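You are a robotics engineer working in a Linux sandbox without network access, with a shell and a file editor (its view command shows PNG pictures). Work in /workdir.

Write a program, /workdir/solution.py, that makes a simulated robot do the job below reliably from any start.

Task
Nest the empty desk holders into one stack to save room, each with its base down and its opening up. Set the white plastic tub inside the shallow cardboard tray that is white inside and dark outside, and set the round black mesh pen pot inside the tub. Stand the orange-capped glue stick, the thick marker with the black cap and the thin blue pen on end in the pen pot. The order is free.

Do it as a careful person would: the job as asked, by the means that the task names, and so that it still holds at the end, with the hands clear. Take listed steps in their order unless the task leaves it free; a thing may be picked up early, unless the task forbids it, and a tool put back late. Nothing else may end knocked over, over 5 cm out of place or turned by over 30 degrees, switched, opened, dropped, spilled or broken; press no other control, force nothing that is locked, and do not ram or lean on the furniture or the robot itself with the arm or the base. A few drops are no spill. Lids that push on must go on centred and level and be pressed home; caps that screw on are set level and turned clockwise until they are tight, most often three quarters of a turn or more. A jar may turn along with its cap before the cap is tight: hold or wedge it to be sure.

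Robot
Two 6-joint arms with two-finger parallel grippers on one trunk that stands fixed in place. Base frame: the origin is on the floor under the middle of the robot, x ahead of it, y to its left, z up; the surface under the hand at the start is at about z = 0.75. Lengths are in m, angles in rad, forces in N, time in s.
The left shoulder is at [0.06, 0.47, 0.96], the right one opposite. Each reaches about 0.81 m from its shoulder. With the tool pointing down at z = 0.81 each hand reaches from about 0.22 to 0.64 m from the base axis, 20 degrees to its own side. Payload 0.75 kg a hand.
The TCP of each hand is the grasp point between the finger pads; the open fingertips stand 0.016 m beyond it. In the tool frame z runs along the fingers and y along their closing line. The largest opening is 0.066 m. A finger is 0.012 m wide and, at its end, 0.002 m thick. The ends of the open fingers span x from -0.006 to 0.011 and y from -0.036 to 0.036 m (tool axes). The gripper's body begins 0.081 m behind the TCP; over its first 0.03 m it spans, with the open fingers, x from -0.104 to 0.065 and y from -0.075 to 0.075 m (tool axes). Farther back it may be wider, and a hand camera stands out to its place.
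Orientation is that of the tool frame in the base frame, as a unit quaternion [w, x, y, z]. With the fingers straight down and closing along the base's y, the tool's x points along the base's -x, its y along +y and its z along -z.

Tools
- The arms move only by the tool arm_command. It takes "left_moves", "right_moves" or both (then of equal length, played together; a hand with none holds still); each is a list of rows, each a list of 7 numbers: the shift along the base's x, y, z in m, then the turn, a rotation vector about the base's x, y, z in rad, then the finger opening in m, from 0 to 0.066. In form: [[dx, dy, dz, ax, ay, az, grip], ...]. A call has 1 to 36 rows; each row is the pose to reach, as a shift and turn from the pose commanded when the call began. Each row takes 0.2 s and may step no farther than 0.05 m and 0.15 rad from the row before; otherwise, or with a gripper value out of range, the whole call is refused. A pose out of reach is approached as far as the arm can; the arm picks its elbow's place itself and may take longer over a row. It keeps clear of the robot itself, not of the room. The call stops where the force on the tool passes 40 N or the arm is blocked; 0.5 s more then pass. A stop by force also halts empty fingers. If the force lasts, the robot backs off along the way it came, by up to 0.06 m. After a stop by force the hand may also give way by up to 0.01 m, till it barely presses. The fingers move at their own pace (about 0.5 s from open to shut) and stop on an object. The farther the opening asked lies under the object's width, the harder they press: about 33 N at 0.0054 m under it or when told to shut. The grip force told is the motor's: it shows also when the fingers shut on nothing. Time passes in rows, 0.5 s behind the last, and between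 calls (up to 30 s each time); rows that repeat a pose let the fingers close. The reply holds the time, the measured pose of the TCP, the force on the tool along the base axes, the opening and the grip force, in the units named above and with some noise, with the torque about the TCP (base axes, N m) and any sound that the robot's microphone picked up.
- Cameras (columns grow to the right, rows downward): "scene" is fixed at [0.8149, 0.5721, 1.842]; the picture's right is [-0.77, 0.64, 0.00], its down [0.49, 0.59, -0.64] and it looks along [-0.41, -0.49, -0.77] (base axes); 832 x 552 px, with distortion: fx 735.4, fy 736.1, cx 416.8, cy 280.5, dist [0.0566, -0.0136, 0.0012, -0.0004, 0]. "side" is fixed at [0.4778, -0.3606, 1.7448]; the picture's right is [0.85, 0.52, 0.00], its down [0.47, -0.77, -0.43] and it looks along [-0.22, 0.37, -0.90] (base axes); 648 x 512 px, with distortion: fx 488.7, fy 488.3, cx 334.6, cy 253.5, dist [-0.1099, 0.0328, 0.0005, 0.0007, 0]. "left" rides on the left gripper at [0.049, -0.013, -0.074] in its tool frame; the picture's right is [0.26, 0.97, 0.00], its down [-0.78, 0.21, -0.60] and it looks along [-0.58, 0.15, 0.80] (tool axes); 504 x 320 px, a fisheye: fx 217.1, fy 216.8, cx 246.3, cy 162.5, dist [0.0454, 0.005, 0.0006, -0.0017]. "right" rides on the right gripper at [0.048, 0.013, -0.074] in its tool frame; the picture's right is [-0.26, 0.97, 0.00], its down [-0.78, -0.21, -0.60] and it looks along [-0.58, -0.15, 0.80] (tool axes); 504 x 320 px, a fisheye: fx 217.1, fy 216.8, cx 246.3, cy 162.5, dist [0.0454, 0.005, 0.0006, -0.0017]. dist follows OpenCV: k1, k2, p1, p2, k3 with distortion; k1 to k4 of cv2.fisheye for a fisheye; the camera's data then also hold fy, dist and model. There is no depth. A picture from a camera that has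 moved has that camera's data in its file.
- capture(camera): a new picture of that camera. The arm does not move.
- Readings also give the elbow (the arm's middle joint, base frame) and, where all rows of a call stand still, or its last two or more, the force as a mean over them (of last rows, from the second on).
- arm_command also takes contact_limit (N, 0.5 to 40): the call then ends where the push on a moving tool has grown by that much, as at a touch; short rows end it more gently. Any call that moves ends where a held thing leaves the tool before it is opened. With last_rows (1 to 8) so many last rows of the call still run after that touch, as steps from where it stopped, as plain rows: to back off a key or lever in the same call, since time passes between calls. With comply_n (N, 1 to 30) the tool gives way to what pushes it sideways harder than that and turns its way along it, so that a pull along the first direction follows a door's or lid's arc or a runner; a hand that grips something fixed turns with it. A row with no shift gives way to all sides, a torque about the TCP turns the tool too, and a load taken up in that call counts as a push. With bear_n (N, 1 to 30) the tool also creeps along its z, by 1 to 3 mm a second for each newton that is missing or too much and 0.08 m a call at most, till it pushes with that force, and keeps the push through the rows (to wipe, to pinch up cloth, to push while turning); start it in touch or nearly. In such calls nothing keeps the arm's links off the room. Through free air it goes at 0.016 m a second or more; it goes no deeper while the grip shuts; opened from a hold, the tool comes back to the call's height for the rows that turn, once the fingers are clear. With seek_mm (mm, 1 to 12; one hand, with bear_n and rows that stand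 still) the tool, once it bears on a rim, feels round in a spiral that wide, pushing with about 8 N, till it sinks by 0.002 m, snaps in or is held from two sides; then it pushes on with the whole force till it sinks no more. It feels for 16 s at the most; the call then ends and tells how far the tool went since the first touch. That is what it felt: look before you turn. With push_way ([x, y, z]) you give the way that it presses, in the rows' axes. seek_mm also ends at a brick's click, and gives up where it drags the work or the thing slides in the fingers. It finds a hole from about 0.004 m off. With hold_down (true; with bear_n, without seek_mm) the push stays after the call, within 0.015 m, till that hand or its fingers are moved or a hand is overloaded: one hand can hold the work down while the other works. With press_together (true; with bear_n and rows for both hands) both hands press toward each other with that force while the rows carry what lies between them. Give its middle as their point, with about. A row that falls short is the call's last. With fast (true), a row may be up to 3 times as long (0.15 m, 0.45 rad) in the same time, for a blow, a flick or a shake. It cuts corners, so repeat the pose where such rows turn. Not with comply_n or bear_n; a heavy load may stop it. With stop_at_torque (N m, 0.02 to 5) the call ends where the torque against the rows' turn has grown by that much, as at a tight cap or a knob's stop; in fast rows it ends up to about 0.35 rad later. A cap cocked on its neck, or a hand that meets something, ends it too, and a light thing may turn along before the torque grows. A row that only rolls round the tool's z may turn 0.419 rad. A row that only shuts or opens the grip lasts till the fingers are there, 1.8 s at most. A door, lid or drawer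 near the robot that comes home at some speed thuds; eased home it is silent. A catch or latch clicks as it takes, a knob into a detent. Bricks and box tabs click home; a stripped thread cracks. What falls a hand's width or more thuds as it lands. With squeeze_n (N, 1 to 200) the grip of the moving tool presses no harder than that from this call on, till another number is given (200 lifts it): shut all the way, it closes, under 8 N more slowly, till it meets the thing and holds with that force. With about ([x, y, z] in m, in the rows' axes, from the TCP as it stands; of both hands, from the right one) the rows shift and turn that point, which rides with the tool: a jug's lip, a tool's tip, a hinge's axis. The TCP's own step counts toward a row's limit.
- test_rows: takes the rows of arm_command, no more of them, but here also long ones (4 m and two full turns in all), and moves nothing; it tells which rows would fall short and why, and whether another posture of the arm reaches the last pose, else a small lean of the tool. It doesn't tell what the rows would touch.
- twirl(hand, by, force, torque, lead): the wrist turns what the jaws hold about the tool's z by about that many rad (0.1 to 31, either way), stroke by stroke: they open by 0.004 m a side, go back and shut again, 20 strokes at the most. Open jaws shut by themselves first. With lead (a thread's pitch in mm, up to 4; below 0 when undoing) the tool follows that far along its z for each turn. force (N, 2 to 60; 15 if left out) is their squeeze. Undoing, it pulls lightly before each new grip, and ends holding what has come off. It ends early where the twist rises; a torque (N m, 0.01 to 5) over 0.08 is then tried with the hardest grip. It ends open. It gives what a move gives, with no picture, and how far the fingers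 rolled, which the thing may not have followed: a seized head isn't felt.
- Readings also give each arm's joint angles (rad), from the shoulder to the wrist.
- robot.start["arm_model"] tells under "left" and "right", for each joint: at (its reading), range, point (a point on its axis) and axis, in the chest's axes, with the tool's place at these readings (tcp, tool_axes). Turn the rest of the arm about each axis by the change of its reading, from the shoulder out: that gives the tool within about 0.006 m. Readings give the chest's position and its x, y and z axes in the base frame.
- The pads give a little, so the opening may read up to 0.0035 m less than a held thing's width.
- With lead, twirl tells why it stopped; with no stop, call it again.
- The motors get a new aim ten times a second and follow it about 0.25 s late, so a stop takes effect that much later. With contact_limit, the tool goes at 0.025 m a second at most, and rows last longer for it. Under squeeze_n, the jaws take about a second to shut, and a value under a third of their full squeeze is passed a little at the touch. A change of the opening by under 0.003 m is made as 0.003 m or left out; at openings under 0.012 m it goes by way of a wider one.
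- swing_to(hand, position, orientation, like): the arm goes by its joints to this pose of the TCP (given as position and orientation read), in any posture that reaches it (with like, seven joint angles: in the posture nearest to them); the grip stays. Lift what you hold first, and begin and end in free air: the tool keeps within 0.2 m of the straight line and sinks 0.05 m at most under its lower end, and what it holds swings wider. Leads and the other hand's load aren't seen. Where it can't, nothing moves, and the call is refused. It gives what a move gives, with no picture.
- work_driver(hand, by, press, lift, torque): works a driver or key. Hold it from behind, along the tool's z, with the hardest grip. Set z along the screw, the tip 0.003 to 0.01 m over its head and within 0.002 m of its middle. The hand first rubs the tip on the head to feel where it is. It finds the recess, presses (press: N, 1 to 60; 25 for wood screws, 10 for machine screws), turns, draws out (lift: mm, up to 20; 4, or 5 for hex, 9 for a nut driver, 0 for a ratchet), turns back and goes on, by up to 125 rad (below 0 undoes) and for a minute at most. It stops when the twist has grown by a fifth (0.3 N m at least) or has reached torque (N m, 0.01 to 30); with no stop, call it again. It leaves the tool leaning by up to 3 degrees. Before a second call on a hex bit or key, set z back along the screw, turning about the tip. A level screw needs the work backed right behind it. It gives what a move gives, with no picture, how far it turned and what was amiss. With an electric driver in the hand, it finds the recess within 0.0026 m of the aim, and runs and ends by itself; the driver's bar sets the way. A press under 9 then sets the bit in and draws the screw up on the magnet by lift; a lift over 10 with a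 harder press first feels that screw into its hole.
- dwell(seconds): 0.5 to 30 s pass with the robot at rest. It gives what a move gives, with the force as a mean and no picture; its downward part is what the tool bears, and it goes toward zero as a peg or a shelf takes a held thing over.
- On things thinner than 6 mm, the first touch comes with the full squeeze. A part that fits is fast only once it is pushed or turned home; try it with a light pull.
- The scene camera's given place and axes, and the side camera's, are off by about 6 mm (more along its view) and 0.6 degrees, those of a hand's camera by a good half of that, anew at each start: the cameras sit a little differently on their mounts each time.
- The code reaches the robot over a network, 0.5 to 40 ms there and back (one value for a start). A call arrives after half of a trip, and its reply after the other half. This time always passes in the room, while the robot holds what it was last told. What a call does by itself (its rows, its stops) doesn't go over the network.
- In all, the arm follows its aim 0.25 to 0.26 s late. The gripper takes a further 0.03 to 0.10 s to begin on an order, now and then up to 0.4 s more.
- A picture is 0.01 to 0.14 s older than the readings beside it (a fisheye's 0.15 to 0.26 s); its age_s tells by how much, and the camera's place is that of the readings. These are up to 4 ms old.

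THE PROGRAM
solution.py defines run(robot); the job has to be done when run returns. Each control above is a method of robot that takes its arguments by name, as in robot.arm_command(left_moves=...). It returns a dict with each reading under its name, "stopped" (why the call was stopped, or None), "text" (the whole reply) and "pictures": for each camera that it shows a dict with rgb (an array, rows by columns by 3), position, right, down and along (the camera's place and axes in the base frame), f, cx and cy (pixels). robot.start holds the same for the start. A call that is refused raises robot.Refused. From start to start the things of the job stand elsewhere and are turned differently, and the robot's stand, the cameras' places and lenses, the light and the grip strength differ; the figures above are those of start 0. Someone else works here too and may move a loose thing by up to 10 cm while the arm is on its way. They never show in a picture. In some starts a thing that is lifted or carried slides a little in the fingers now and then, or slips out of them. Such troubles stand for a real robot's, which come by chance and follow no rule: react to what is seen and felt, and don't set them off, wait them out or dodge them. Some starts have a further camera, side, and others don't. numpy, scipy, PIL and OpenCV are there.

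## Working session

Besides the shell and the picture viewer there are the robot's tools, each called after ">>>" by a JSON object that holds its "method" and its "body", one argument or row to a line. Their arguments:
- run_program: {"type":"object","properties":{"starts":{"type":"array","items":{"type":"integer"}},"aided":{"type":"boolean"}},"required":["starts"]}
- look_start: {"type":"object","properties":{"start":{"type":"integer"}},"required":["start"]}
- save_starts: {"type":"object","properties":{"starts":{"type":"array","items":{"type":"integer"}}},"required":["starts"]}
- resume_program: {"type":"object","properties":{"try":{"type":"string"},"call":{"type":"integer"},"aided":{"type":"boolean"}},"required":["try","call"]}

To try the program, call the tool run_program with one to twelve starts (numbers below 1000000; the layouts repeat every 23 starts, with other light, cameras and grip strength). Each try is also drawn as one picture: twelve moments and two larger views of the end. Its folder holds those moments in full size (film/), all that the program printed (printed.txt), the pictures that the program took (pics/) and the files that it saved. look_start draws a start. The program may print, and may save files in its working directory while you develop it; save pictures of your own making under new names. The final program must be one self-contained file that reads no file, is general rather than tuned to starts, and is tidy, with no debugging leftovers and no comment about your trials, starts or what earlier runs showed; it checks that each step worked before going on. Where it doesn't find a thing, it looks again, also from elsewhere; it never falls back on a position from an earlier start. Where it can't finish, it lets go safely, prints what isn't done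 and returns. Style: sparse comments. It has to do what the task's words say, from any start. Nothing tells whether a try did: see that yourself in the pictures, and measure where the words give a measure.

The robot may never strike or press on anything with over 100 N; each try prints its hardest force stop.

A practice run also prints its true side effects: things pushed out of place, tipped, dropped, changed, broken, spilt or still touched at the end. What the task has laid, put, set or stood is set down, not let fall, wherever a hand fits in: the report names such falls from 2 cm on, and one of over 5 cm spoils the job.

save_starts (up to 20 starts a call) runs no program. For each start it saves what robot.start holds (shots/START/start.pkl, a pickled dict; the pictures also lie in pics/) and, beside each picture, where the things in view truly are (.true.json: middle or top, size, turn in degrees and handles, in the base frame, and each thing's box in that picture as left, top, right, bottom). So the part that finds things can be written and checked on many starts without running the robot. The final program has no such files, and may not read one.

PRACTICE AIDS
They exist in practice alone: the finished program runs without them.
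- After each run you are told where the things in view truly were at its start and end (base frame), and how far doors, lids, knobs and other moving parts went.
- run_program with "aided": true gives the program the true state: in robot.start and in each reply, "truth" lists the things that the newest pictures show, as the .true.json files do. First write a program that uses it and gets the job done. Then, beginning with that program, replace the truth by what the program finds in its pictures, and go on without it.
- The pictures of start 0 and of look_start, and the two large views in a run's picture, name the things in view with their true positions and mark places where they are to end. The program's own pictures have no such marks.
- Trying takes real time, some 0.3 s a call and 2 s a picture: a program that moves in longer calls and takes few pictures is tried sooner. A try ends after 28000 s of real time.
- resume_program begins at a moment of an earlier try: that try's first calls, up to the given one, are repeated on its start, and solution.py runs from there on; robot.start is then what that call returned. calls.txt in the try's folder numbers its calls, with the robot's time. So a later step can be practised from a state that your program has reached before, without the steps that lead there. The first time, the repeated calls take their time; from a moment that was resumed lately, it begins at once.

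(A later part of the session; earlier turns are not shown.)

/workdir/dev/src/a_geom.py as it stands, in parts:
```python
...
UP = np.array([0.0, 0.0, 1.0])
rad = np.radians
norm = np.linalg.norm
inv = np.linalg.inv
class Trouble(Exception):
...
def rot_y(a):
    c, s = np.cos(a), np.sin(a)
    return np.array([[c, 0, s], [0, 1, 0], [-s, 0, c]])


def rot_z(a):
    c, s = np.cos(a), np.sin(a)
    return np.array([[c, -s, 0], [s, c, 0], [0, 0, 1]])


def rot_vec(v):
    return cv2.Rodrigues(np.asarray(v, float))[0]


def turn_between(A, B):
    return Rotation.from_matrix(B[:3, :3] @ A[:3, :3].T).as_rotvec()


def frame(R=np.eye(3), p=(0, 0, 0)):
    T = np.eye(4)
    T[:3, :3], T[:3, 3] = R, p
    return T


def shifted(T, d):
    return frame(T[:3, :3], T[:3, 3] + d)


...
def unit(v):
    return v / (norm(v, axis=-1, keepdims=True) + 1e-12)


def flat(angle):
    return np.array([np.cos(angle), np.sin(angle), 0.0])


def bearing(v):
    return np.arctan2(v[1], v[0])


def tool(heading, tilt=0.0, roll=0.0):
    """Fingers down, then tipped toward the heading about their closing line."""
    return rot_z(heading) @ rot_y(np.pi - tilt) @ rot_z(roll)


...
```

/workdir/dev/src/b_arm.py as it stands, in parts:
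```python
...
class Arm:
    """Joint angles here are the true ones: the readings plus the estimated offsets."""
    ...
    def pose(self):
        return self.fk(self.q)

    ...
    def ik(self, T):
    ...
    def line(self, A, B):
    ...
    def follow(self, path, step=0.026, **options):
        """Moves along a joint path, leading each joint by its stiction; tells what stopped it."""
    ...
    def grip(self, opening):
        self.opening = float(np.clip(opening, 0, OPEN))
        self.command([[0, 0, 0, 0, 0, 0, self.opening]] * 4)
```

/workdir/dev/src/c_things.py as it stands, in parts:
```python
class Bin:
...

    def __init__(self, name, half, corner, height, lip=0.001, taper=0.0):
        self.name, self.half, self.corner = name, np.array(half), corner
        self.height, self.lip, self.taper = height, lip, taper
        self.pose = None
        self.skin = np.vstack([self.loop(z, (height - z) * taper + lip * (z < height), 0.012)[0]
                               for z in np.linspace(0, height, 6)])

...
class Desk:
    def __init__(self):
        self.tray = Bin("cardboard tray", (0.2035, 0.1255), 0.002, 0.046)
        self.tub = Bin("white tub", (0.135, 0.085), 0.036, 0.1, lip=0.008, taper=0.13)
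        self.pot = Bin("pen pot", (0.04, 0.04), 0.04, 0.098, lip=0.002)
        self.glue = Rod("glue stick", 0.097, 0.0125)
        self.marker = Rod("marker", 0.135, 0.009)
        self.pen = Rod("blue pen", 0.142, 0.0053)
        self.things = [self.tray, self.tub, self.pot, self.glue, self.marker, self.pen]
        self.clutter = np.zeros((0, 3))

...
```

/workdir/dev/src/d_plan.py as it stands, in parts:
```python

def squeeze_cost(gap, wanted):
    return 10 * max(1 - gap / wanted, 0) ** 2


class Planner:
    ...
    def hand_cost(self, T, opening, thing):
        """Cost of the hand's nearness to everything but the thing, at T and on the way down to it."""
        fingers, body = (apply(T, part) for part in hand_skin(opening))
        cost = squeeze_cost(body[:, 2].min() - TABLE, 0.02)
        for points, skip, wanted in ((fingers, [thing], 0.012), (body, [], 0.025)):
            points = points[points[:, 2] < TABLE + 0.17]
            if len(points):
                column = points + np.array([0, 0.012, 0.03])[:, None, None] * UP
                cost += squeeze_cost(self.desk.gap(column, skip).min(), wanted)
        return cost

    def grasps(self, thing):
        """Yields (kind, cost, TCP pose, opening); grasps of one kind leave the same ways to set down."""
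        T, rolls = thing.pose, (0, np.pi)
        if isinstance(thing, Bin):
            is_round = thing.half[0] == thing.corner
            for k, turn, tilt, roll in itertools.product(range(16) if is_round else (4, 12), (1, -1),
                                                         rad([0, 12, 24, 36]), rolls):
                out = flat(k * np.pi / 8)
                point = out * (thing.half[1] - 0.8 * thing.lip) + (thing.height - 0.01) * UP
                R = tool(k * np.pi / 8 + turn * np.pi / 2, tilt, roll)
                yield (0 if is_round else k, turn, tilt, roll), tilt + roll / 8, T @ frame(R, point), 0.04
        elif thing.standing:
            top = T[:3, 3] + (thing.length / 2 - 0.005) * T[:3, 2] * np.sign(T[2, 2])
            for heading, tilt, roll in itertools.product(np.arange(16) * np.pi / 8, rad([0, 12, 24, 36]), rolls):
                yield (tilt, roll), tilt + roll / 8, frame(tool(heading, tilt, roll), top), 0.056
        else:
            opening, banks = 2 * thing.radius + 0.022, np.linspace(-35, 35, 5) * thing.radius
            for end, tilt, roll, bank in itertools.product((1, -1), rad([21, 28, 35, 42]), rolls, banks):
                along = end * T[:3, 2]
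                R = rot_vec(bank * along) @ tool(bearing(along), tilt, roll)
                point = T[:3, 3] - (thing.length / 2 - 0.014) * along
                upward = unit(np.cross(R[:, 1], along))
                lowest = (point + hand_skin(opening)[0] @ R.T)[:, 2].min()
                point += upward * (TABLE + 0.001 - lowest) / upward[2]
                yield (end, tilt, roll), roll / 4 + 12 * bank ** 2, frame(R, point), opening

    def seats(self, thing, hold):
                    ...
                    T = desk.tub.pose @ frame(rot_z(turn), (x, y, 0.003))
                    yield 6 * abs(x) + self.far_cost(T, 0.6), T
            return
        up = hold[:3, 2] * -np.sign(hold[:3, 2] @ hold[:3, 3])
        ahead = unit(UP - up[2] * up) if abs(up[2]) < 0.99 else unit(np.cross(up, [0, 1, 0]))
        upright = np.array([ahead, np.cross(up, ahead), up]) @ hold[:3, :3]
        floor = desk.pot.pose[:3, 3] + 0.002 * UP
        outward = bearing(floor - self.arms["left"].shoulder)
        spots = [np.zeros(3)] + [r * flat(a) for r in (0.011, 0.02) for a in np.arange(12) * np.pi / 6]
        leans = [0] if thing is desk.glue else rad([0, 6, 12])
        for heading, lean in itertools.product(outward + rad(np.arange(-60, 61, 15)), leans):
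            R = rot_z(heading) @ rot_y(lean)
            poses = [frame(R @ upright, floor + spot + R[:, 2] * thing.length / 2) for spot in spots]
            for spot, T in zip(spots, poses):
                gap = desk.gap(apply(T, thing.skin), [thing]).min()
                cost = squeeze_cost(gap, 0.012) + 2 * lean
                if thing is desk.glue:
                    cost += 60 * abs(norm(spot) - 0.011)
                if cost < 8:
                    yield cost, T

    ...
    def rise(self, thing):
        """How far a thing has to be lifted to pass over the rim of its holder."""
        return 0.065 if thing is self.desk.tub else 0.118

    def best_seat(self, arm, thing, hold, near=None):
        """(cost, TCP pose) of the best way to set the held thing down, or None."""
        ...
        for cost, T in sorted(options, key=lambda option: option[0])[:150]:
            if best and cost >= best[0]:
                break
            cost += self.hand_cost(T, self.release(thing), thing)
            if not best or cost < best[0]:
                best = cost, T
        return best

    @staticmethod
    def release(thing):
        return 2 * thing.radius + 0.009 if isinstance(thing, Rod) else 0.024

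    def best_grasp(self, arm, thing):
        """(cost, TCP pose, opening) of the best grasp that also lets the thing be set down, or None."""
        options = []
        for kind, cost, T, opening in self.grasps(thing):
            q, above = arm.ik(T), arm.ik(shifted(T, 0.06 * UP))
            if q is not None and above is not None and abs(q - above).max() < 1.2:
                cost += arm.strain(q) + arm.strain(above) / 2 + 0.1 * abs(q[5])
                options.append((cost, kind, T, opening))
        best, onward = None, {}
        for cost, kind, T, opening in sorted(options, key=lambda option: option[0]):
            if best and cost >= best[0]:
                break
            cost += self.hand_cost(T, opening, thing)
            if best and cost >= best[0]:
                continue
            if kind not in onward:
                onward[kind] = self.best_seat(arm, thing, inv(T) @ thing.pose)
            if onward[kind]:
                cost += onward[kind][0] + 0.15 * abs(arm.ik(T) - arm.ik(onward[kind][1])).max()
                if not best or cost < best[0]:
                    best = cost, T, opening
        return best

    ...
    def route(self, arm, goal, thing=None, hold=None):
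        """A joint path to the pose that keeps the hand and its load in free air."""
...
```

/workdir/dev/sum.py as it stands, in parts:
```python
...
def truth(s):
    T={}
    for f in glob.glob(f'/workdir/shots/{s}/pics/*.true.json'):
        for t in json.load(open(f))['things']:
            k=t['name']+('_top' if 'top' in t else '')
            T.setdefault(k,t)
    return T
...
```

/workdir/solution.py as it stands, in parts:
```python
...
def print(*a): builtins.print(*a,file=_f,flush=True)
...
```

```bash
cd /workdir/dev && python3 - <<'E'
s=open('src/d_plan.py').read()
s=s.replace("[np.zeros(3)] + [r * flat(a) for r in (0.011, 0.02) for a in np.arange(12) * np.pi / 6]","[r * flat(a) for r in ((0.013,) if thing is desk.glue else (0.008, 0.018, 0.025))\n                 for a in np.arange(16) * np.pi / 8]")
s=s.replace("""                if thing is desk.glue:
                    cost += 60 * abs(norm(spot) - 0.011)
""","")
s=s.replace("roll / 4 + 12 * bank ** 2","roll / 3 + 12 * bank ** 2 + 4 * abs(tilt - rad(35))")
open('src/d_plan.py','w').write(s)
E
cat > exp/dbg_head.py <<'E'
import pickle, builtins
_f=open('dbg.txt','w')
def dbg(*a): builtins.print(*a,file=_f,flush=True)
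np.set_printoptions(precision=3,suppress=True,linewidth=200)
class Rec:
    def __init__(s,robot): s.r=robot; s.start=robot.start; s.Refused=robot.Refused; s.all=[('start',{},robot.start)]; s.last=dict(robot.start); s.truth={}; s.upd(robot.start)
    def upd(s,r):
        for t in r.get('truth',[]) or []: s.truth[t['name']+('_top' if 'top' in t else '')]=t
    def __getattr__(s,name):
        def call(**kw):
            r=getattr(s.r,name)(**kw); s.last.update(r); s.all.append((name,kw,dict(s.last,pictures=r.get('pictures',{}),truth=r.get('truth')))); s.upd(r)
            if r.get('stopped'): dbg('   STOP',len(s.all)-1,r['stopped'][:150])
            return r
        return call
    def save(s): pickle.dump(s.all,open('log.pkl','wb'))
E
cat > exp/e4.py <<'E'
OFF={(0.46,0.06):([1.2,-1.9,1.1,-.8,-2.7,-2.2],[-.2,-1,.2,-.4,-1.1,-1.1]),(0.41,0.04):([.2,1.4,-.7,-2.1,1.7,-4.5],[1.2,2.7,-2.3,-.6,3.1,.6]),(0.49,-0.01):([.8,.3,-.2,-2.4,-.4,1.5],[.3,.3,-.1,-.6,0,1.2]),(0.41,-0.12):([-.3,-.5,-.3,.5,.9,-.4],[-.4,-1.2,.9,-.3,-2.1,1.3]),(0.45,0.0):([-1.9,.4,-.3,3.5,1.9,-.8],[.2,1.1,-1.4,.6,1.9,.4]),(0.43,0.0):([-.5,1,-.2,.2,1.2,-.7],[-.8,.3,-.6,2.3,.1,.8]),(0.42,-0.03):([.1,1.1,-.3,-1.2,1.3,-1.3],[-1.5,-.8,.5,2.8,-2.2,-.1])}
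NAMES=['cardboard tray','white tub','pen pot','glue stick','marker pen','pen']
def set_truth(desk,T,only=None):
    for th,k in zip(desk.things,NAMES):
        if only and th not in only: continue
        t=T[k]; c=np.array(t['centre']); a=rad(t['yaw'])
        if th is desk.tray: th.pose=frame(rot_z(a+np.pi/2),[c[0],c[1],.75])
        elif isinstance(th,Bin): th.pose=frame(rot_z(a),[c[0],c[1],t['foot_top_z'][0]])
        elif th is desk.glue: th.pose=frame(np.eye(3),c)
        else: th.pose=frame(rot_z(a)@rot_y(np.pi/2),c)
    desk.clutter=np.array([[*T['rubber stamp']['centre'][:2],.828]])
def desc(T): return f"h{np.degrees(bearing(T[:3,2])):5.0f} t{np.degrees(np.arccos(-T[2,2])):3.0f} {'camlow' if T[2,0]<0 else 'camhi '}"
def run(robot):
    robot=Rec(robot)
    try: job(robot)
    finally: robot.save()
def job(robot):
    desk=Desk(); arms={n:Arm(robot,n) for n in('left','right')}; P=Planner(desk,arms); L,R=arms['left'],arms['right']
    set_truth(desk,robot.truth); c=desk.tray.pose[:2,3]; k=min(OFF,key=lambda k:norm(c-k)); R.offset,L.offset=rad(OFF[k])
    def rep(arm,what,T): dbg(f'  {len(robot.all)-1:3d} {what:8s} err',((arm.pose-T)[:3,3]*1e3).round(1),np.degrees(turn_between(T,arm.pose)).round(1),'F',robot.last[arm.name+'_ft_force'],'w',arm.width,robot.last[arm.name+'_gripper_force'])
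    def go(arm,T,what,th=None,hold=None):
        p=P.route(arm,T,th,hold)
        if p is None: raise Trouble('no route')
        arm.follow(p,.02 if th else .026); rep(arm,what,T)
    def lin(arm,T,what,step=.015,**kw):
        arm.follow(arm.line(arm.pose,T),step,**kw); rep(arm,what,T)
    def see(k,*cams):
        for c in cams: robot.capture(camera=c)
        t=robot.truth[k]; dbg('      truth',{a:b for a,b in t.items() if a not in('name','box')})
    for th,k in list(zip(desk.things,NAMES))[1:]:
        arm=R if th is desk.tub else L
        if th is desk.tub: go(L,frame(tool(0),[.33,.35,1.0]),'park')
        g=P.best_grasp(arm,th); dbg(th.name,g[0],desc(g[1])); _,T,op=g
        arm.opening=op; go(arm,shifted(T,.06*UP),'hover'); see(k,arm.name)
        set_truth(desk,robot.truth,[th]); _,T2,op=P.best_grasp(arm,th)
        if norm(T2-T)>.01: T=T2; dbg('moved'); go(arm,shifted(T,.06*UP),'hover')
        lin(arm,shifted(T,.012*UP),'near')
        if isinstance(th,Rod) and not th.standing: lin(arm,shifted(T,-.012*UP),'touch',.002,contact_limit=5)
        else: lin(arm,T,'at',.006)
        arm.grip(0); rep(arm,'shut',T); hold=inv(arm.pose)@th.pose
        lin(arm,shifted(T,.04*UP),'lift'); see(k,arm.name,'side')
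        c,S=P.best_seat(arm,th,hold,arm.q); dbg('  seat',c,desc(S),(S@hold)[:3,3])
        go(arm,shifted(S,P.rise(th)*UP),'above',th,hold); see(k,'left','right','side'); dbg('      expect',(arm.pose@hold)[:3,3])
        lin(arm,shifted(S,.012*UP),'low',.012); lin(arm,shifted(S,-.012*UP),'touch',.002,contact_limit=5); see(k,arm.name)
        th.pose=arm.pose@hold; dbg('      expect',th.pose[:3,3])
        arm.grip(P.release(th)); lin(arm,shifted(S,.07*UP),'up'); see(k,'left','right','side','scene')
        if th is desk.tub:
            c=th.pose[:3,3]; go(R,frame(tool(rad(70),rad(5)),[c[0]-.05,c[1]-.22,1.0]),'park')
        if isinstance(th,Bin): set_truth(desk,robot.truth,[th])
    go(L,frame(tool(0),[.33,.3,1.05]),'park'); see('pen','right','scene')
E
cat src/a_geom.py src/b_arm.py src/c_things.py src/d_plan.py exp/dbg_head.py exp/e4.py > ../solution.py; python3 plan_test.py 3 7 13 18| cut -c1-175
```

```text
3 white tub   cost  0.5 hand  0.0 h   -4 t 12 camlow [ 2.34 -0.2   0.57  0.7 ] |  0.5 hand  0.0 h   -0 t 12 camlow [ 1.2  -0.18  1.08  0.92] path 31 t 0.0 0.0 0.0
3 pen pot     cost  1.0 hand  0.0 h  -39 t 12 camlow [ 2.56 -0.13  0.49  0.42] |  1.0 hand  0.0 h  -15 t 12 camlow [ 1.2   0.15  1.05 -0.73] path 26 t 0.4 0.0 0.0
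3 glue stick  cost  3.7 hand  0.0 h  -45 t 24 camlow [ 1.36 -0.18  0.71  0.4 ] |  3.3 hand  3.1 h  -69 t 24 camlow [ 1.27 -0.17  0.77  0.4 ] path 18 t 1.0 0.2 0.0
3 marker      cost  3.1 hand  0.5 h   54 t 23 camlow [ 1.35  0.46  1.04 -2.26] |  1.3 hand  0.2 h  -99 t 69 camhi  [ 1.68 -1.61  1.   -0.87] path 28 t 1.0 0.2 0.0
3 blue pen    cost  2.4 hand  0.0 h   40 t 35 camlow [ 2.17  0.98  0.76 -2.4 ] |  2.8 hand  0.8 h -114 t 55 camhi  [ 1.2  -1.05  1.19 -1.3 ] path 30 t 2.1 0.2 0.0
7 white tub   cost  0.2 hand  0.0 h   -1 t  0 camlow [ 2.   -0.    0.87  0.47] |  0.3 hand  0.0 h   -1 t  0 camlow [ 1.3  -0.    1.17  0.81] path 16 t 0.0 0.0 0.0
7 pen pot     cost  1.0 hand  0.0 h  -31 t 12 camlow [ 2.17  0.    0.58 -0.01] |  1.0 hand  0.0 h   -9 t 12 camlow [ 1.16  0.18  1.1  -0.94] path 21 t 0.4 0.0 0.0
7 glue stick  cost  4.0 hand  0.0 h    0 t 24 camlow [ 1.9   0.4   0.53 -0.82] |  3.7 hand  3.3 h  -43 t 24 camlow [ 1.23  0.17  0.79 -0.39] path 25 t 1.2 0.2 0.0
7 marker      cost  1.8 hand  0.0 h  -23 t 29 camlow [ 1.55  0.34  0.38 -0.87] |  0.9 hand  0.0 h -118 t 62 camhi  [ 1.39 -1.24  1.16 -1.11] path 31 t 0.8 0.2 0.0
7 blue pen    cost  3.3 hand  0.1 h   89 t 21 camlow [ 1.39  0.29  1.22 -2.43] |  2.4 hand  0.4 h -118 t 69 camhi  [ 1.27 -1.32  1.27 -1.08] path 30 t 0.9 0.2 0.0
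13 white tub   cost  0.5 hand  0.0 h   17 t 12 camlow [ 1.75 -0.03  0.75  0.1 ] |  0.5 hand  0.0 h    7 t 12 camlow [ 1.19 -0.17  1.08  0.9 ] path 17 t 0.0 0.0 0.0
13 pen pot     cost  0.4 hand  0.0 h  -45 t  0 camlow [ 2.59 -0.    0.71  0.35] |  0.6 hand  0.0 h    7 t  0 camlow [ 1.28  0.    1.18 -0.98] path 25 t 0.1 0.0 0.0
13 glue stick  cost  3.8 hand  0.0 h  -90 t 24 camlow [ 2.36 -0.66  0.48  1.32] |  3.4 hand  3.1 h  -67 t 24 camlow [ 1.48 -0.19  0.67  0.43] path 17 t 1.5 0.2 0.0
13 marker      cost  4.7 hand  1.5 h  -40 t 23 camlow [ 2.2  -0.66  0.21  1.38] |  1.2 hand  0.0 h  -82 t 69 camhi  [ 2.02 -2.01  0.85 -0.59] path 46 t 1.0 0.2 0.0
13 blue pen    cost  2.1 hand  0.0 h  174 t 35 camlow [ 1.24 -0.07  1.61  2.88] |  1.9 hand  0.0 h    8 t 55 camhi  [1.48 1.09 1.15 1.15] path None t 2.6 0.2 0.0
18 white tub   cost  2.4 hand  0.0 h   -8 t 12 camlow [ 2.12 -0.12  0.62  0.45] |  2.3 hand  0.0 h   -3 t 12 camlow [ 1.28 -0.16  1.02  0.8 ] path 23 t 0.1 0.0 0.0
18 pen pot     cost  4.0 hand  0.0 h  140 t 36 camhi  [ 1.36 -0.09  1.68 -0.13] |  3.5 hand  0.0 h  -86 t 36 camhi  [ 1.02 -0.51  0.77 -2.24] path 32 t 0.3 0.0 0.0
18 glue stick  cost  9.0 hand  0.0 h  -67 t 36 camhi  [ 1.69 -0.82  0.59 -1.75] |  7.8 hand  6.9 h  -68 t 36 camhi  [ 1.06 -0.32  0.65 -2.62] path 19 t 0.4 0.1 0.0
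18 marker      cost  5.0 hand  1.6 h  -12 t 33 camlow [ 1.23  0.51  0.56 -1.48] |  1.2 hand  0.2 h  -83 t 62 camhi  [ 1.19 -1.39  0.63 -1.41] path 31 t 1.1 0.2 0.0
18 blue pen    cost  2.4 hand  0.0 h    2 t 36 camlow [ 2.23  1.61  0.44 -1.99] |  2.0 hand  0.0 h  -83 t 55 camhi  [ 1.3  -1.18  0.57 -1.61] path 40 t 1.3 0.2 0.0
```

>>> {"method": "run_program", "body": {
  "starts": [7,20],
  "aided": true
}}

```text
start 7: the program crashed; ended at 26 s after 23 calls; force stops 0; side effects: pad was pushed out of place; tray was pushed out of place; slip was pushed out of place; white tub was let fall 2 cm into its place; picture: runs/006_start7/film.png
truly, at the start (base frame, m): white tub middle [0.392, -0.231, 0.8], turned 179.0 degrees; cardboard tray top [0.426, -0.031, 0.751], turned -91.0 degrees; pen pot middle [0.356, 0.249, 0.799], turned -8.0 degrees; white tub top [0.392, -0.231, 0.753], turned 179.0 degrees; glue stick middle [0.485, 0.279, 0.798], turned -54.0 degrees; pen pot top [0.356, 0.249, 0.754], turned -8.0 degrees; marker pen middle [0.574, 0.131, 0.759], turned -7.0 degrees; pen middle [0.432, 0.259, 0.755], turned -91.0 degrees; cardboard tray middle [0.418, -0.028, 0.773], turned -91.0 degrees; rubber stamp middle [0.469, 0.368, 0.789], turned -101.0 degrees; loose job slip middle [0.285, 0.422, 0.751], its own corners [[0.251, 0.476, 0.75], [0.245, 0.371, 0.75], [0.319, 0.367, 0.75], [0.325, 0.472, 0.75]], 100% lying open; slip pad middle [0.587, 0.266, 0.754], turned -86.0 degrees; ink pad middle [0.441, 0.477, 0.757], turned -89.0 degrees; ink pad lid middle [0.515, 0.479, 0.755], turned to 178.0 degrees (shut 0.0, open 178.0); loose order slip middle [0.595, 0.4, 0.75], its own corners [[0.558, 0.453, 0.75], [0.558, 0.348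, 0.75], [0.631, 0.348, 0.75], [0.632, 0.453, 0.75]], 100% lying open
truly, at the end (base frame, m): white tub middle [0.407, -0.22, 0.8], turned 173.0 degrees; cardboard tray top [0.45, 0.169, 0.751], turned -92.0 degrees; pen pot middle [0.364, 0.343, 0.799], turned -18.0 degrees; white tub top [0.407, -0.22, 0.753], turned 173.0 degrees; glue stick middle [0.486, 0.31, 0.799], turned -54.0 degrees; pen pot top [0.364, 0.343, 0.754], turned -18.0 degrees; marker pen middle [0.59, 0.298, 0.758], turned -2.0 degrees; pen middle [0.428, 0.346, 0.755], turned -49.0 degrees; loose job slip middle [0.285, 0.422, 0.751], its own corners [[0.251, 0.476, 0.75], [0.245, 0.371, 0.75], [0.319, 0.367, 0.75], [0.325, 0.472, 0.75]], 100% lying open; rubber stamp middle [0.469, 0.368, 0.789], turned -101.0 degrees; ink pad middle [0.441, 0.477, 0.757], turned -89.0 degrees; cardboard tray middle [0.442, 0.172, 0.773], turned -92.0 degrees; ink pad lid middle [0.515, 0.479, 0.755], turned to 178.0 degrees (shut 0.0, open 178.0); paper scrap middle [0.399, -0.476, 0.752], turned 178.0 degrees; slip pad middle [0.593, 0.358, 0.754], turned -92.0 degrees; paper scrap middle [0.402, -0.515, 0.753], turned -172.0 degrees
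truly, parts that move: ink pad lid turns from 0 (shut) to 178 (open) degrees: 178 at the start, 178 to 178 on the way, 178 at the end
Traceback (most recent call last):
  File "solution.py", line 478, in run
    try: job(robot)
         ~~~^^^^^^^
  File "solution.py", line 496, in job
    g=P.best_grasp(arm,th); dbg(th.name,g[0],desc(g[1])); _,T,op=g
                                        ~^^^
TypeError: 'NoneType' object is not subscriptable

start 20: the program ran to its end; ended at 166 s after 118 calls; force stops 0; side effects: tray tipped; tray was pushed out of place; pad was pushed out of place; picture: runs/006_start20/film.png
truly, at the start (base frame, m): white tub middle [0.474, -0.262, 0.8], turned -11.0 degrees; cardboard tray top [0.497, -0.009, 0.751], turned -89.0 degrees; pen pot middle [0.244, 0.254, 0.799], turned -140.0 degrees; white tub top [0.474, -0.262, 0.753], turned -11.0 degrees; glue stick middle [0.448, 0.153, 0.798], turned -154.0 degrees; pen pot top [0.244, 0.254, 0.754], turned -140.0 degrees; marker pen middle [0.527, 0.283, 0.759], turned 35.0 degrees; pen middle [0.393, 0.34, 0.755], turned 84.0 degrees; rubber stamp middle [0.525, 0.392, 0.789], turned -99.0 degrees; cardboard tray middle [0.489, -0.006, 0.773], turned -89.0 degrees; ink pad middle [0.493, 0.5, 0.757], turned -87.0 degrees; loose job slip middle [0.339, 0.472, 0.751], its own corners [[0.303, 0.525, 0.75], [0.301, 0.42, 0.75], [0.375, 0.419, 0.75], [0.377, 0.524, 0.75]], 100% lying open; ink pad lid middle [0.567, 0.504, 0.755], turned to 178.0 degrees (shut 0.0, open 178.0); slip pad middle [0.647, 0.294, 0.754], turned -84.0 degrees; loose order slip middle [0.649, 0.463, 0.75], its own corners [[0.61, 0.514, 0.75], [0.614, 0.409, 0.75], [0.688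, 0.412, 0.75], [0.684, 0.517, 0.75]], 100% lying open; letter tray middle [0.845, 0.412, 0.782], turned -176.0 degrees
truly, at the end (base frame, m): white tub middle [0.41, -0.085, 0.8], turned -20.0 degrees; cardboard tray top [0.517, -0.047, 0.945], turned -19.0 degrees; pen pot middle [0.367, -0.068, 0.802], turned -102.0 degrees; white tub top [0.41, -0.085, 0.753], turned -20.0 degrees; glue stick middle [0.41, 0.379, 0.763], turned -15.0 degrees; pen pot top [0.367, -0.068, 0.757], turned -102.0 degrees; marker pen middle [0.545, 0.351, 0.759], turned 0.0 degrees; pen middle [0.415, -0.03, 0.757], turned -20.0 degrees; cardboard tray middle [0.522, -0.027, 0.956], turned -20.0 degrees; paper scrap middle [0.487, -0.421, 0.752], turned 180.0 degrees; loose job slip middle [0.339, 0.472, 0.751], its own corners [[0.303, 0.525, 0.75], [0.301, 0.42, 0.75], [0.375, 0.419, 0.75], [0.377, 0.524, 0.75]], 100% lying open; rubber stamp middle [0.525, 0.392, 0.789], turned -99.0 degrees; paper scrap middle [0.491, -0.459, 0.753], turned -170.0 degrees; paper scrap middle [0.467, -0.467, 0.752], turned 161.0 degrees; paper scrap middle [0.487, -0.482, 0.751], turned -129.0 degrees; ink pad middle [0.493, 0.5, 0.757], turned -87.0 degrees
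truly, parts that move: ink pad lid turns from 0 (shut) to 178 (open) degrees: 178 at the start, 178 to 178 on the way, 178 at the end; staple magazine slides from 0 (shut) to 60 (open) mm: 0 at the start, 0 to 0 on the way, 0 at the end; stapler arm turns from 0 (shut) to 5 (open) degrees: -0 at the start, -0 to -0 on the way, -0 at the end
```

View /workdir/runs/006_start7/film.png

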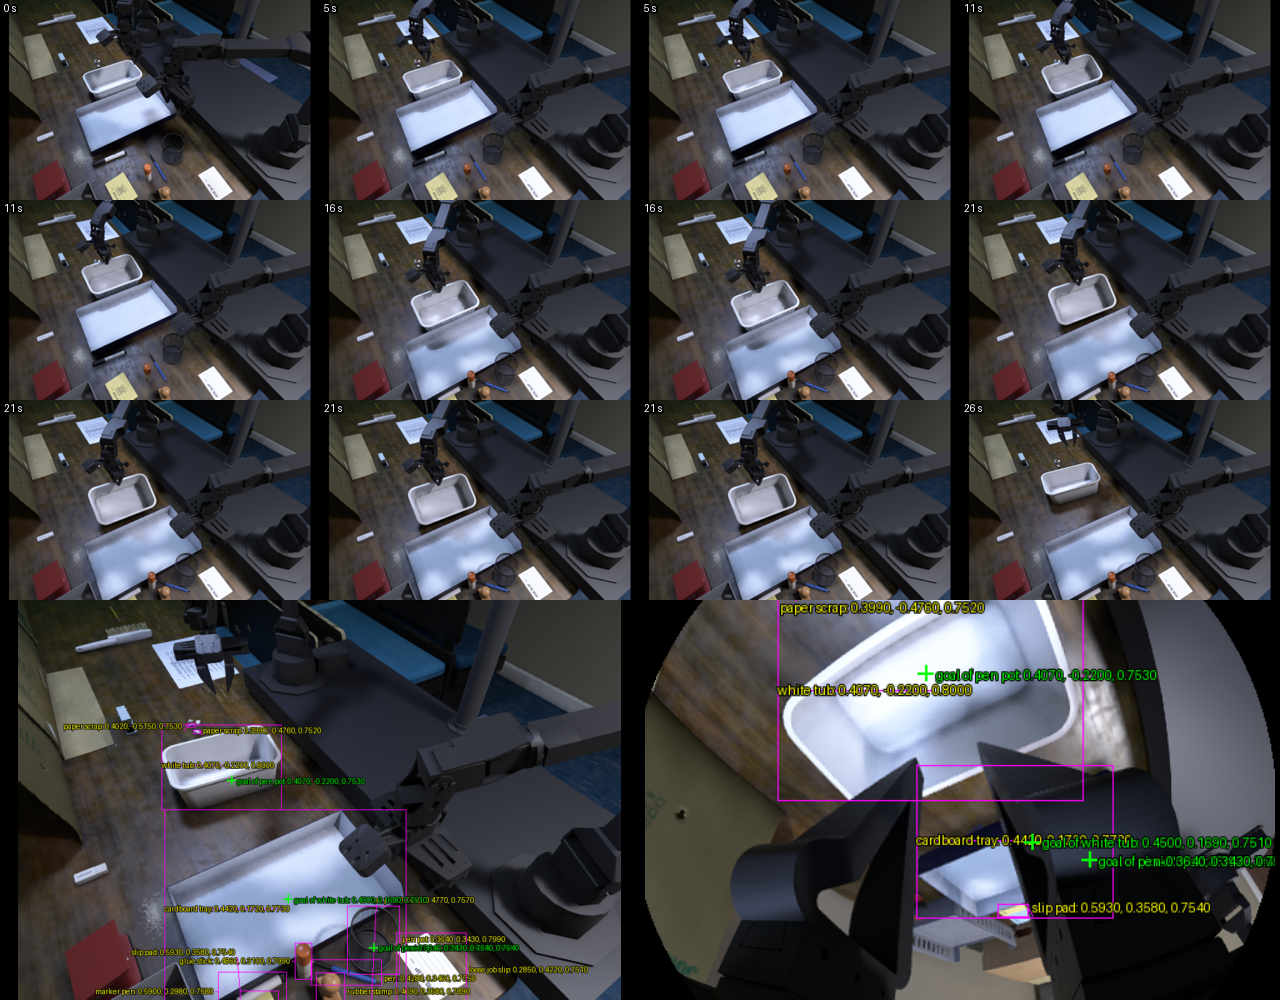

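```bash
cd /workdir && cut -c1-230 runs/006_start7/dbg.txt; cut -c1-230 runs/006_start20/dbg.txt | head -20; ls runs/006_start7/pics runs/006_start7/film
```

```text
    1 park     err [ 0.8 -0.8 -1.9] [ 0.4  0.3 -0.1] F [2.4, -1.4, 7.7] w 0.066 0.1
white tub 0.15132538829957382 h   -1 t  0 camlow
    2 hover    err [-0.7  1.5 -0.3] [0.2 0.3 0.3] F [3.2, 1.4, 6.8] w 0.0399 0.0
      truth {'centre': [0.392, -0.231, 0.8], 'size': [0.27, 0.17, 0.1], 'yaw': 179.0, 'tilt': 0, 'foot_top_z': [0.75, 0.85]}
    4 near     err [ 0.4  0.7 -1.3] [ 0.3 -0.1  0. ] F [3.7, 1.0, 7.0] w 0.0399 0.0
    5 at       err [ 0.8 -0.7 -1.3] [-0.  -0.3 -0. ] F [3.6, 1.2, 8.1] w 0.0399 0.1
    6 shut     err [ 0.6 -0.4 -1.3] [ 0.  -0.3 -0.1] F [1.9, 0.4, 7.0] w 0.0099 20.1
    7 lift     err [-1.2  0.1 -4.5] [-0.3  0.2  0.1] F [-1.4, -0.6, -12.0] w 0.006 19.7
      truth {'centre': [0.389, -0.245, 0.816], 'size': [0.27, 0.17, 0.1], 'yaw': 179.0, 'tilt': 18, 'foot_top_z': [0.742, 0.89]}
  seat 0.29731986352615847 h    9 t  0 camlow [ 0.418 -0.028  0.751]
   10 above    err [ 2.7 -1.6  5.5] [ 0.1 -0.5 -0.2] F [-15.6, -17.9, -3.6] w 0.006 19.7
      truth {'centre': [0.42, -0.046, 0.85], 'size': [0.27, 0.17, 0.1], 'yaw': 179.0, 'tilt': 19, 'foot_top_z': [0.774, 0.926]}
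      expect [ 0.422 -0.03   0.822]
   14 low      err [0.7 1.1 3.4] [ 0.6 -0.3 -0.4] F [5.1, 3.8, 8.7] w 0.0071 19.9
   STOP 15 stopped in row 7 (right hand): the force on the tool changed by as much as was asked; the commanded pose now lies on the row's line, as far along as t
   15 touch    err [ 0.7  1.  17.9] [ 0.4 -0.1 -0.3] F [1.6, 1.8, -0.6] w 0.0083 20.0
      truth {'centre': [0.418, -0.029, 0.805], 'size': [0.27, 0.17, 0.1], 'yaw': 178.0, 'tilt': 5, 'foot_top_z': [0.748, 0.862]}
      expect [ 0.419 -0.026  0.757]
   18 up       err [-1.2  0.6 -5.3] [-0.6  0.5  0.2] F [-0.8, -2.3, -9.9] w 0.0243 0.0
      truth {'centre': [0.418, -0.067, 0.824], 'size': [0.27, 0.17, 0.1], 'yaw': 176.0, 'tilt': 32, 'foot_top_z': [0.737, 0.911]}
   23 park     err [0.4 1.7 5.3] [ 0.8  1.2 -0.1] F [13.8, 10.8, 4.3] w 0.0245 0.1
    1 park     err [ 1.2  0.6 -1.2] [ 0.2  0.3 -0.2] F [13.8, -5.1, 3.3] w 0.066 0.1
white tub 0.7333127303514422 h  -11 t 12 camlow
    2 hover    err [-0.8 -1.1 -2.7] [0.2 0.2 0.1] F [3.2, 0.8, 6.2] w 0.04 0.0
      truth {'centre': [0.474, -0.262, 0.8], 'size': [0.27, 0.17, 0.1], 'yaw': -11.0, 'tilt': 0, 'foot_top_z': [0.75, 0.85]}
    4 near     err [-0.7 -1.8 -0.7] [-0.4  0.  -0.4] F [3.3, 0.0, 6.9] w 0.04 0.0
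    5 at       err [-2.7  1.2 -1.4] [0.  0.1 0.2] F [2.8, 1.8, 6.1] w 0.04 0.1
    6 shut     err [-2.8  0.7 -2.3] [ 0.2  0.3 -0.3] F [-1.5, 0.7, 5.4] w 0.0101 30.9
    7 lift     err [-2.2 -1.4 -4.1] [-0.4  0.5  0.1] F [3.3, 1.6, -8.9] w 0.0049 31.1
      truth {'centre': [0.472, -0.279, 0.816], 'size': [0.27, 0.17, 0.1], 'yaw': -11.0, 'tilt': 18, 'foot_top_z': [0.742, 0.89]}
  seat 0.6285868431103598 h    1 t 12 camlow [ 0.449 -0.007  0.751]
   10 above    err [3.9 0.  5.9] [ 0.1 -0.8 -0.3] F [-15.0, -18.3, -3.4] w 0.0049 31.3
      truth {'centre': [0.455, -0.023, 0.849], 'size': [0.27, 0.17, 0.1], 'yaw': 0.0, 'tilt': 19, 'foot_top_z': [0.774, 0.924]}
      expect [ 0.454 -0.007  0.822]
   14 low      err [ 3.2  3.9 10.6] [ 1.2 -0.9 -0.3] F [2.1, 2.6, 10.4] w 0.0059 30.5
   STOP 15 stopped in row 11 (right hand): the force on the tool changed by as much as was asked; the commanded pose now lies on the row's line, as far along as 
   15 touch    err [ 3.4  2.5 17.7] [ 1.4 -0.8 -0.9] F [6.6, 6.7, 1.4] w 0.0082 31.5
      truth {'centre': [0.454, -0.007, 0.804], 'size': [0.27, 0.17, 0.1], 'yaw': 0.0, 'tilt': 4, 'foot_top_z': [0.748, 0.859]}
      expect [ 0.455 -0.002  0.759]
   18 up       err [-2.6  0.8 -6.8] [-0.5  0.5  0.7] F [-0.7, -1.0, -8.2] w 0.0239 0.2
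      truth {'centre': [0.454, -0.008, 0.8], 'size': [0.27, 0.17, 0.1], 'yaw': 0.0, 'tilt': 0, 'foot_top_z': [0.75, 0.85]}
runs/006_start7/film:
00_0s.png
01_5s.png
02_5s.png
03_11s.png
04_11s.png
05_16s.png
06_16s.png
07_21s.png
08_21s.png
09_21s.png
10_21s.png
11_26s.png

runs/006_start7/pics:
000_left.json
000_left.png
000_right.json
000_right.png
000_scene.json
000_scene.png
000_side.json
000_side.png
004_right.json
004_right.png
010_right.json
010_right.png
011_side.json
011_side.png
013_left.json
013_left.png
014_right.json
014_right.png
015_side.json
015_side.png
019_right.json
019_right.png
023_left.json
023_left.png
024_right.json
024_right.png
025_side.json
025_side.png
026_scene.json
026_scene.png
```

```bash
cd /workdir/dev
python3 - <<'E'
s=open('src/d_plan.py').read()
s=s.replace("""                out = flat(k * np.pi / 8)
                point = out * (thing.half[1] - 0.8 * thing.lip) + (thing.height - 0.01) * UP
                R = tool(k * np.pi / 8 + turn * np.pi / 2, tilt, roll)
                yield (0 if is_round else k, turn, tilt, roll), tilt + roll / 8, T @ frame(R, point), 0.04
""","""                out = flat(k * np.pi / 8)
                bank = rot_vec(thing.bank * np.cross(UP, out))
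                point = out * (thing.half[1] - thing.lip / 2) + thing.height * UP - 0.01 * bank[:, 2]
                R = bank @ tool(k * np.pi / 8 + turn * np.pi / 2, tilt, roll)
                yield (0 if is_round else k, turn, tilt, roll), tilt + roll / 8, T @ frame(R, point), 0.046
""")
s=s.replace("""def squeeze_cost""","""def backed(T, distance):
    \"\"\"The pose from which the fingers come down to T without a move along their closing line.\"\"\"
    return shifted(T, distance * unit(UP - T[2, 1] * T[:3, 1]))


def squeeze_cost""")
s=s.replace("column = points + np.array([0, 0.012, 0.03])[:, None, None] * UP","column = points + np.array([0, 0.012, 0.03])[:, None, None] * (backed(T, 1) - T)[:3, 3]")
s=s.replace("""    @staticmethod
    def release(thing):
        return 2 * thing.radius + 0.009 if isinstance(thing, Rod) else 0.024""","""    def release(self, thing):
        if isinstance(thing, Rod):
            return 2 * thing.radius + 0.009
        return 0.05 if thing is self.desk.tub else 0.026""")
s=s.replace("arm.ik(shifted(T, 0.06 * UP))","arm.ik(backed(T, 0.06))").replace("return 0.065 if","return 0.08 if")
open('src/d_plan.py','w').write(s)
s=open('src/c_things.py').read()
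s=s.replace("lip=0.001, taper=0.0):","lip=0.001, taper=0.0, bank=0.0):").replace("self.height, self.lip, self.taper = height, lip, taper","self.height, self.lip, self.taper = height, lip, taper\n        self.bank = bank  # lean of fingers that touch both the lip and the wall under it").replace("lip=0.008, taper=0.13)","lip=0.008, taper=0.13, bank=rad(19))")
open('src/c_things.py','w').write(s)
s=open('exp/e4.py').read()
s=s.replace("shifted(T,.06*UP)","backed(T,.06)").replace("shifted(T,.012*UP)","backed(T,.012)").replace("shifted(T,-.012*UP)","backed(T,-.012)").replace("shifted(S,.07*UP)","backed(S,.07)")
open('exp/e4.py','w').write(s)
E
cat src/a_geom.py src/b_arm.py src/c_things.py src/d_plan.py exp/dbg_head.py exp/e4.py > ../solution.py; python3 plan_test.py 7 18| grep tub | cut -c1-175
```

```text
7 white tub   cost  0.1 hand  0.0 h   89 t 19 camlow [ 2.11  0.47  0.76 -0.04] |  0.2 hand  0.0 h   89 t 19 camlow [1.56 0.34 0.84 0.51] path 16 t 0.0 0.0 0.0
18 white tub   cost  2.1 hand  0.0 h   82 t 19 camlow [ 2.02  0.45  0.83 -0.16] |  2.3 hand  0.0 h   87 t 19 camlow [1.33 0.33 0.98 0.41] path 20 t 0.1 0.0 0.0
```

>>> {"method": "run_program", "body": {
  "starts": [7],
  "aided": true
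}}

```text
start 7: the program ran to its end; ended at 137 s after 110 calls; force stops 0; side effects: none; picture: runs/007_start7/film.png
truly, at the start (base frame, m): white tub middle [0.392, -0.231, 0.8], turned 179.0 degrees; cardboard tray top [0.426, -0.031, 0.751], turned -91.0 degrees; pen pot middle [0.356, 0.249, 0.799], turned -8.0 degrees; white tub top [0.392, -0.231, 0.753], turned 179.0 degrees; glue stick middle [0.485, 0.279, 0.798], turned -54.0 degrees; pen pot top [0.356, 0.249, 0.754], turned -8.0 degrees; marker pen middle [0.574, 0.131, 0.759], turned -7.0 degrees; pen middle [0.432, 0.259, 0.755], turned -91.0 degrees; cardboard tray middle [0.418, -0.028, 0.773], turned -91.0 degrees; rubber stamp middle [0.469, 0.368, 0.789], turned -101.0 degrees; loose job slip middle [0.285, 0.422, 0.751], its own corners [[0.251, 0.476, 0.75], [0.245, 0.371, 0.75], [0.319, 0.367, 0.75], [0.325, 0.472, 0.75]], 100% lying open; slip pad middle [0.587, 0.266, 0.754], turned -86.0 degrees; ink pad middle [0.441, 0.477, 0.757], turned -89.0 degrees; ink pad lid middle [0.515, 0.479, 0.755], turned to 178.0 degrees (shut 0.0, open 178.0); loose order slip middle [0.595, 0.4, 0.75], its own corners [[0.558, 0.453, 0.75], [0.558, 0.348, 0.75], [0.631, 0.348, 0.75], [0.632, 0.453, 0.75]], 100% lying open
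truly, at the end (base frame, m): white tub middle [0.415, -0.022, 0.802], turned 180.0 degrees; cardboard tray top [0.426, -0.027, 0.751], turned -91.0 degrees; pen pot middle [0.37, -0.019, 0.804], turned 21.0 degrees; white tub top [0.415, -0.022, 0.754], turned 180.0 degrees; glue stick middle [0.381, -0.034, 0.807], turned -97.0 degrees; pen pot top [0.37, -0.019, 0.759], turned 21.0 degrees; marker pen middle [0.363, -0.001, 0.826], turned -135.0 degrees; pen middle [0.371, 0.011, 0.829], turned 174.0 degrees; rubber stamp middle [0.469, 0.368, 0.789], turned -101.0 degrees; loose job slip middle [0.285, 0.422, 0.751], its own corners [[0.251, 0.476, 0.75], [0.245, 0.371, 0.75], [0.319, 0.367, 0.75], [0.325, 0.472, 0.75]], 100% lying open; cardboard tray middle [0.418, -0.024, 0.773], turned -91.0 degrees; paper scrap middle [0.399, -0.476, 0.752], turned 178.0 degrees; ink pad middle [0.441, 0.477, 0.757], turned -89.0 degrees; paper scrap middle [0.402, -0.515, 0.753], turned -172.0 degrees; paper scrap middle [0.378, -0.521, 0.752], turned 159.0 degrees; paper scrap middle [0.397, -0.537, 0.751], turned -131.0 degrees
truly, parts that move: ink pad lid turns from 0 (shut) to 178 (open) degrees: 178 at the start, 178 to 178 on the way, 178 at the end; punch lever turns from 0 (shut) to 17 (open) degrees: -0 at the start, -0 to -0 on the way, -0 at the end; punch pins slides from 0 (shut) to 9 (open) mm: -0 at the start, -0 to -0 on the way, -0 at the end
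```

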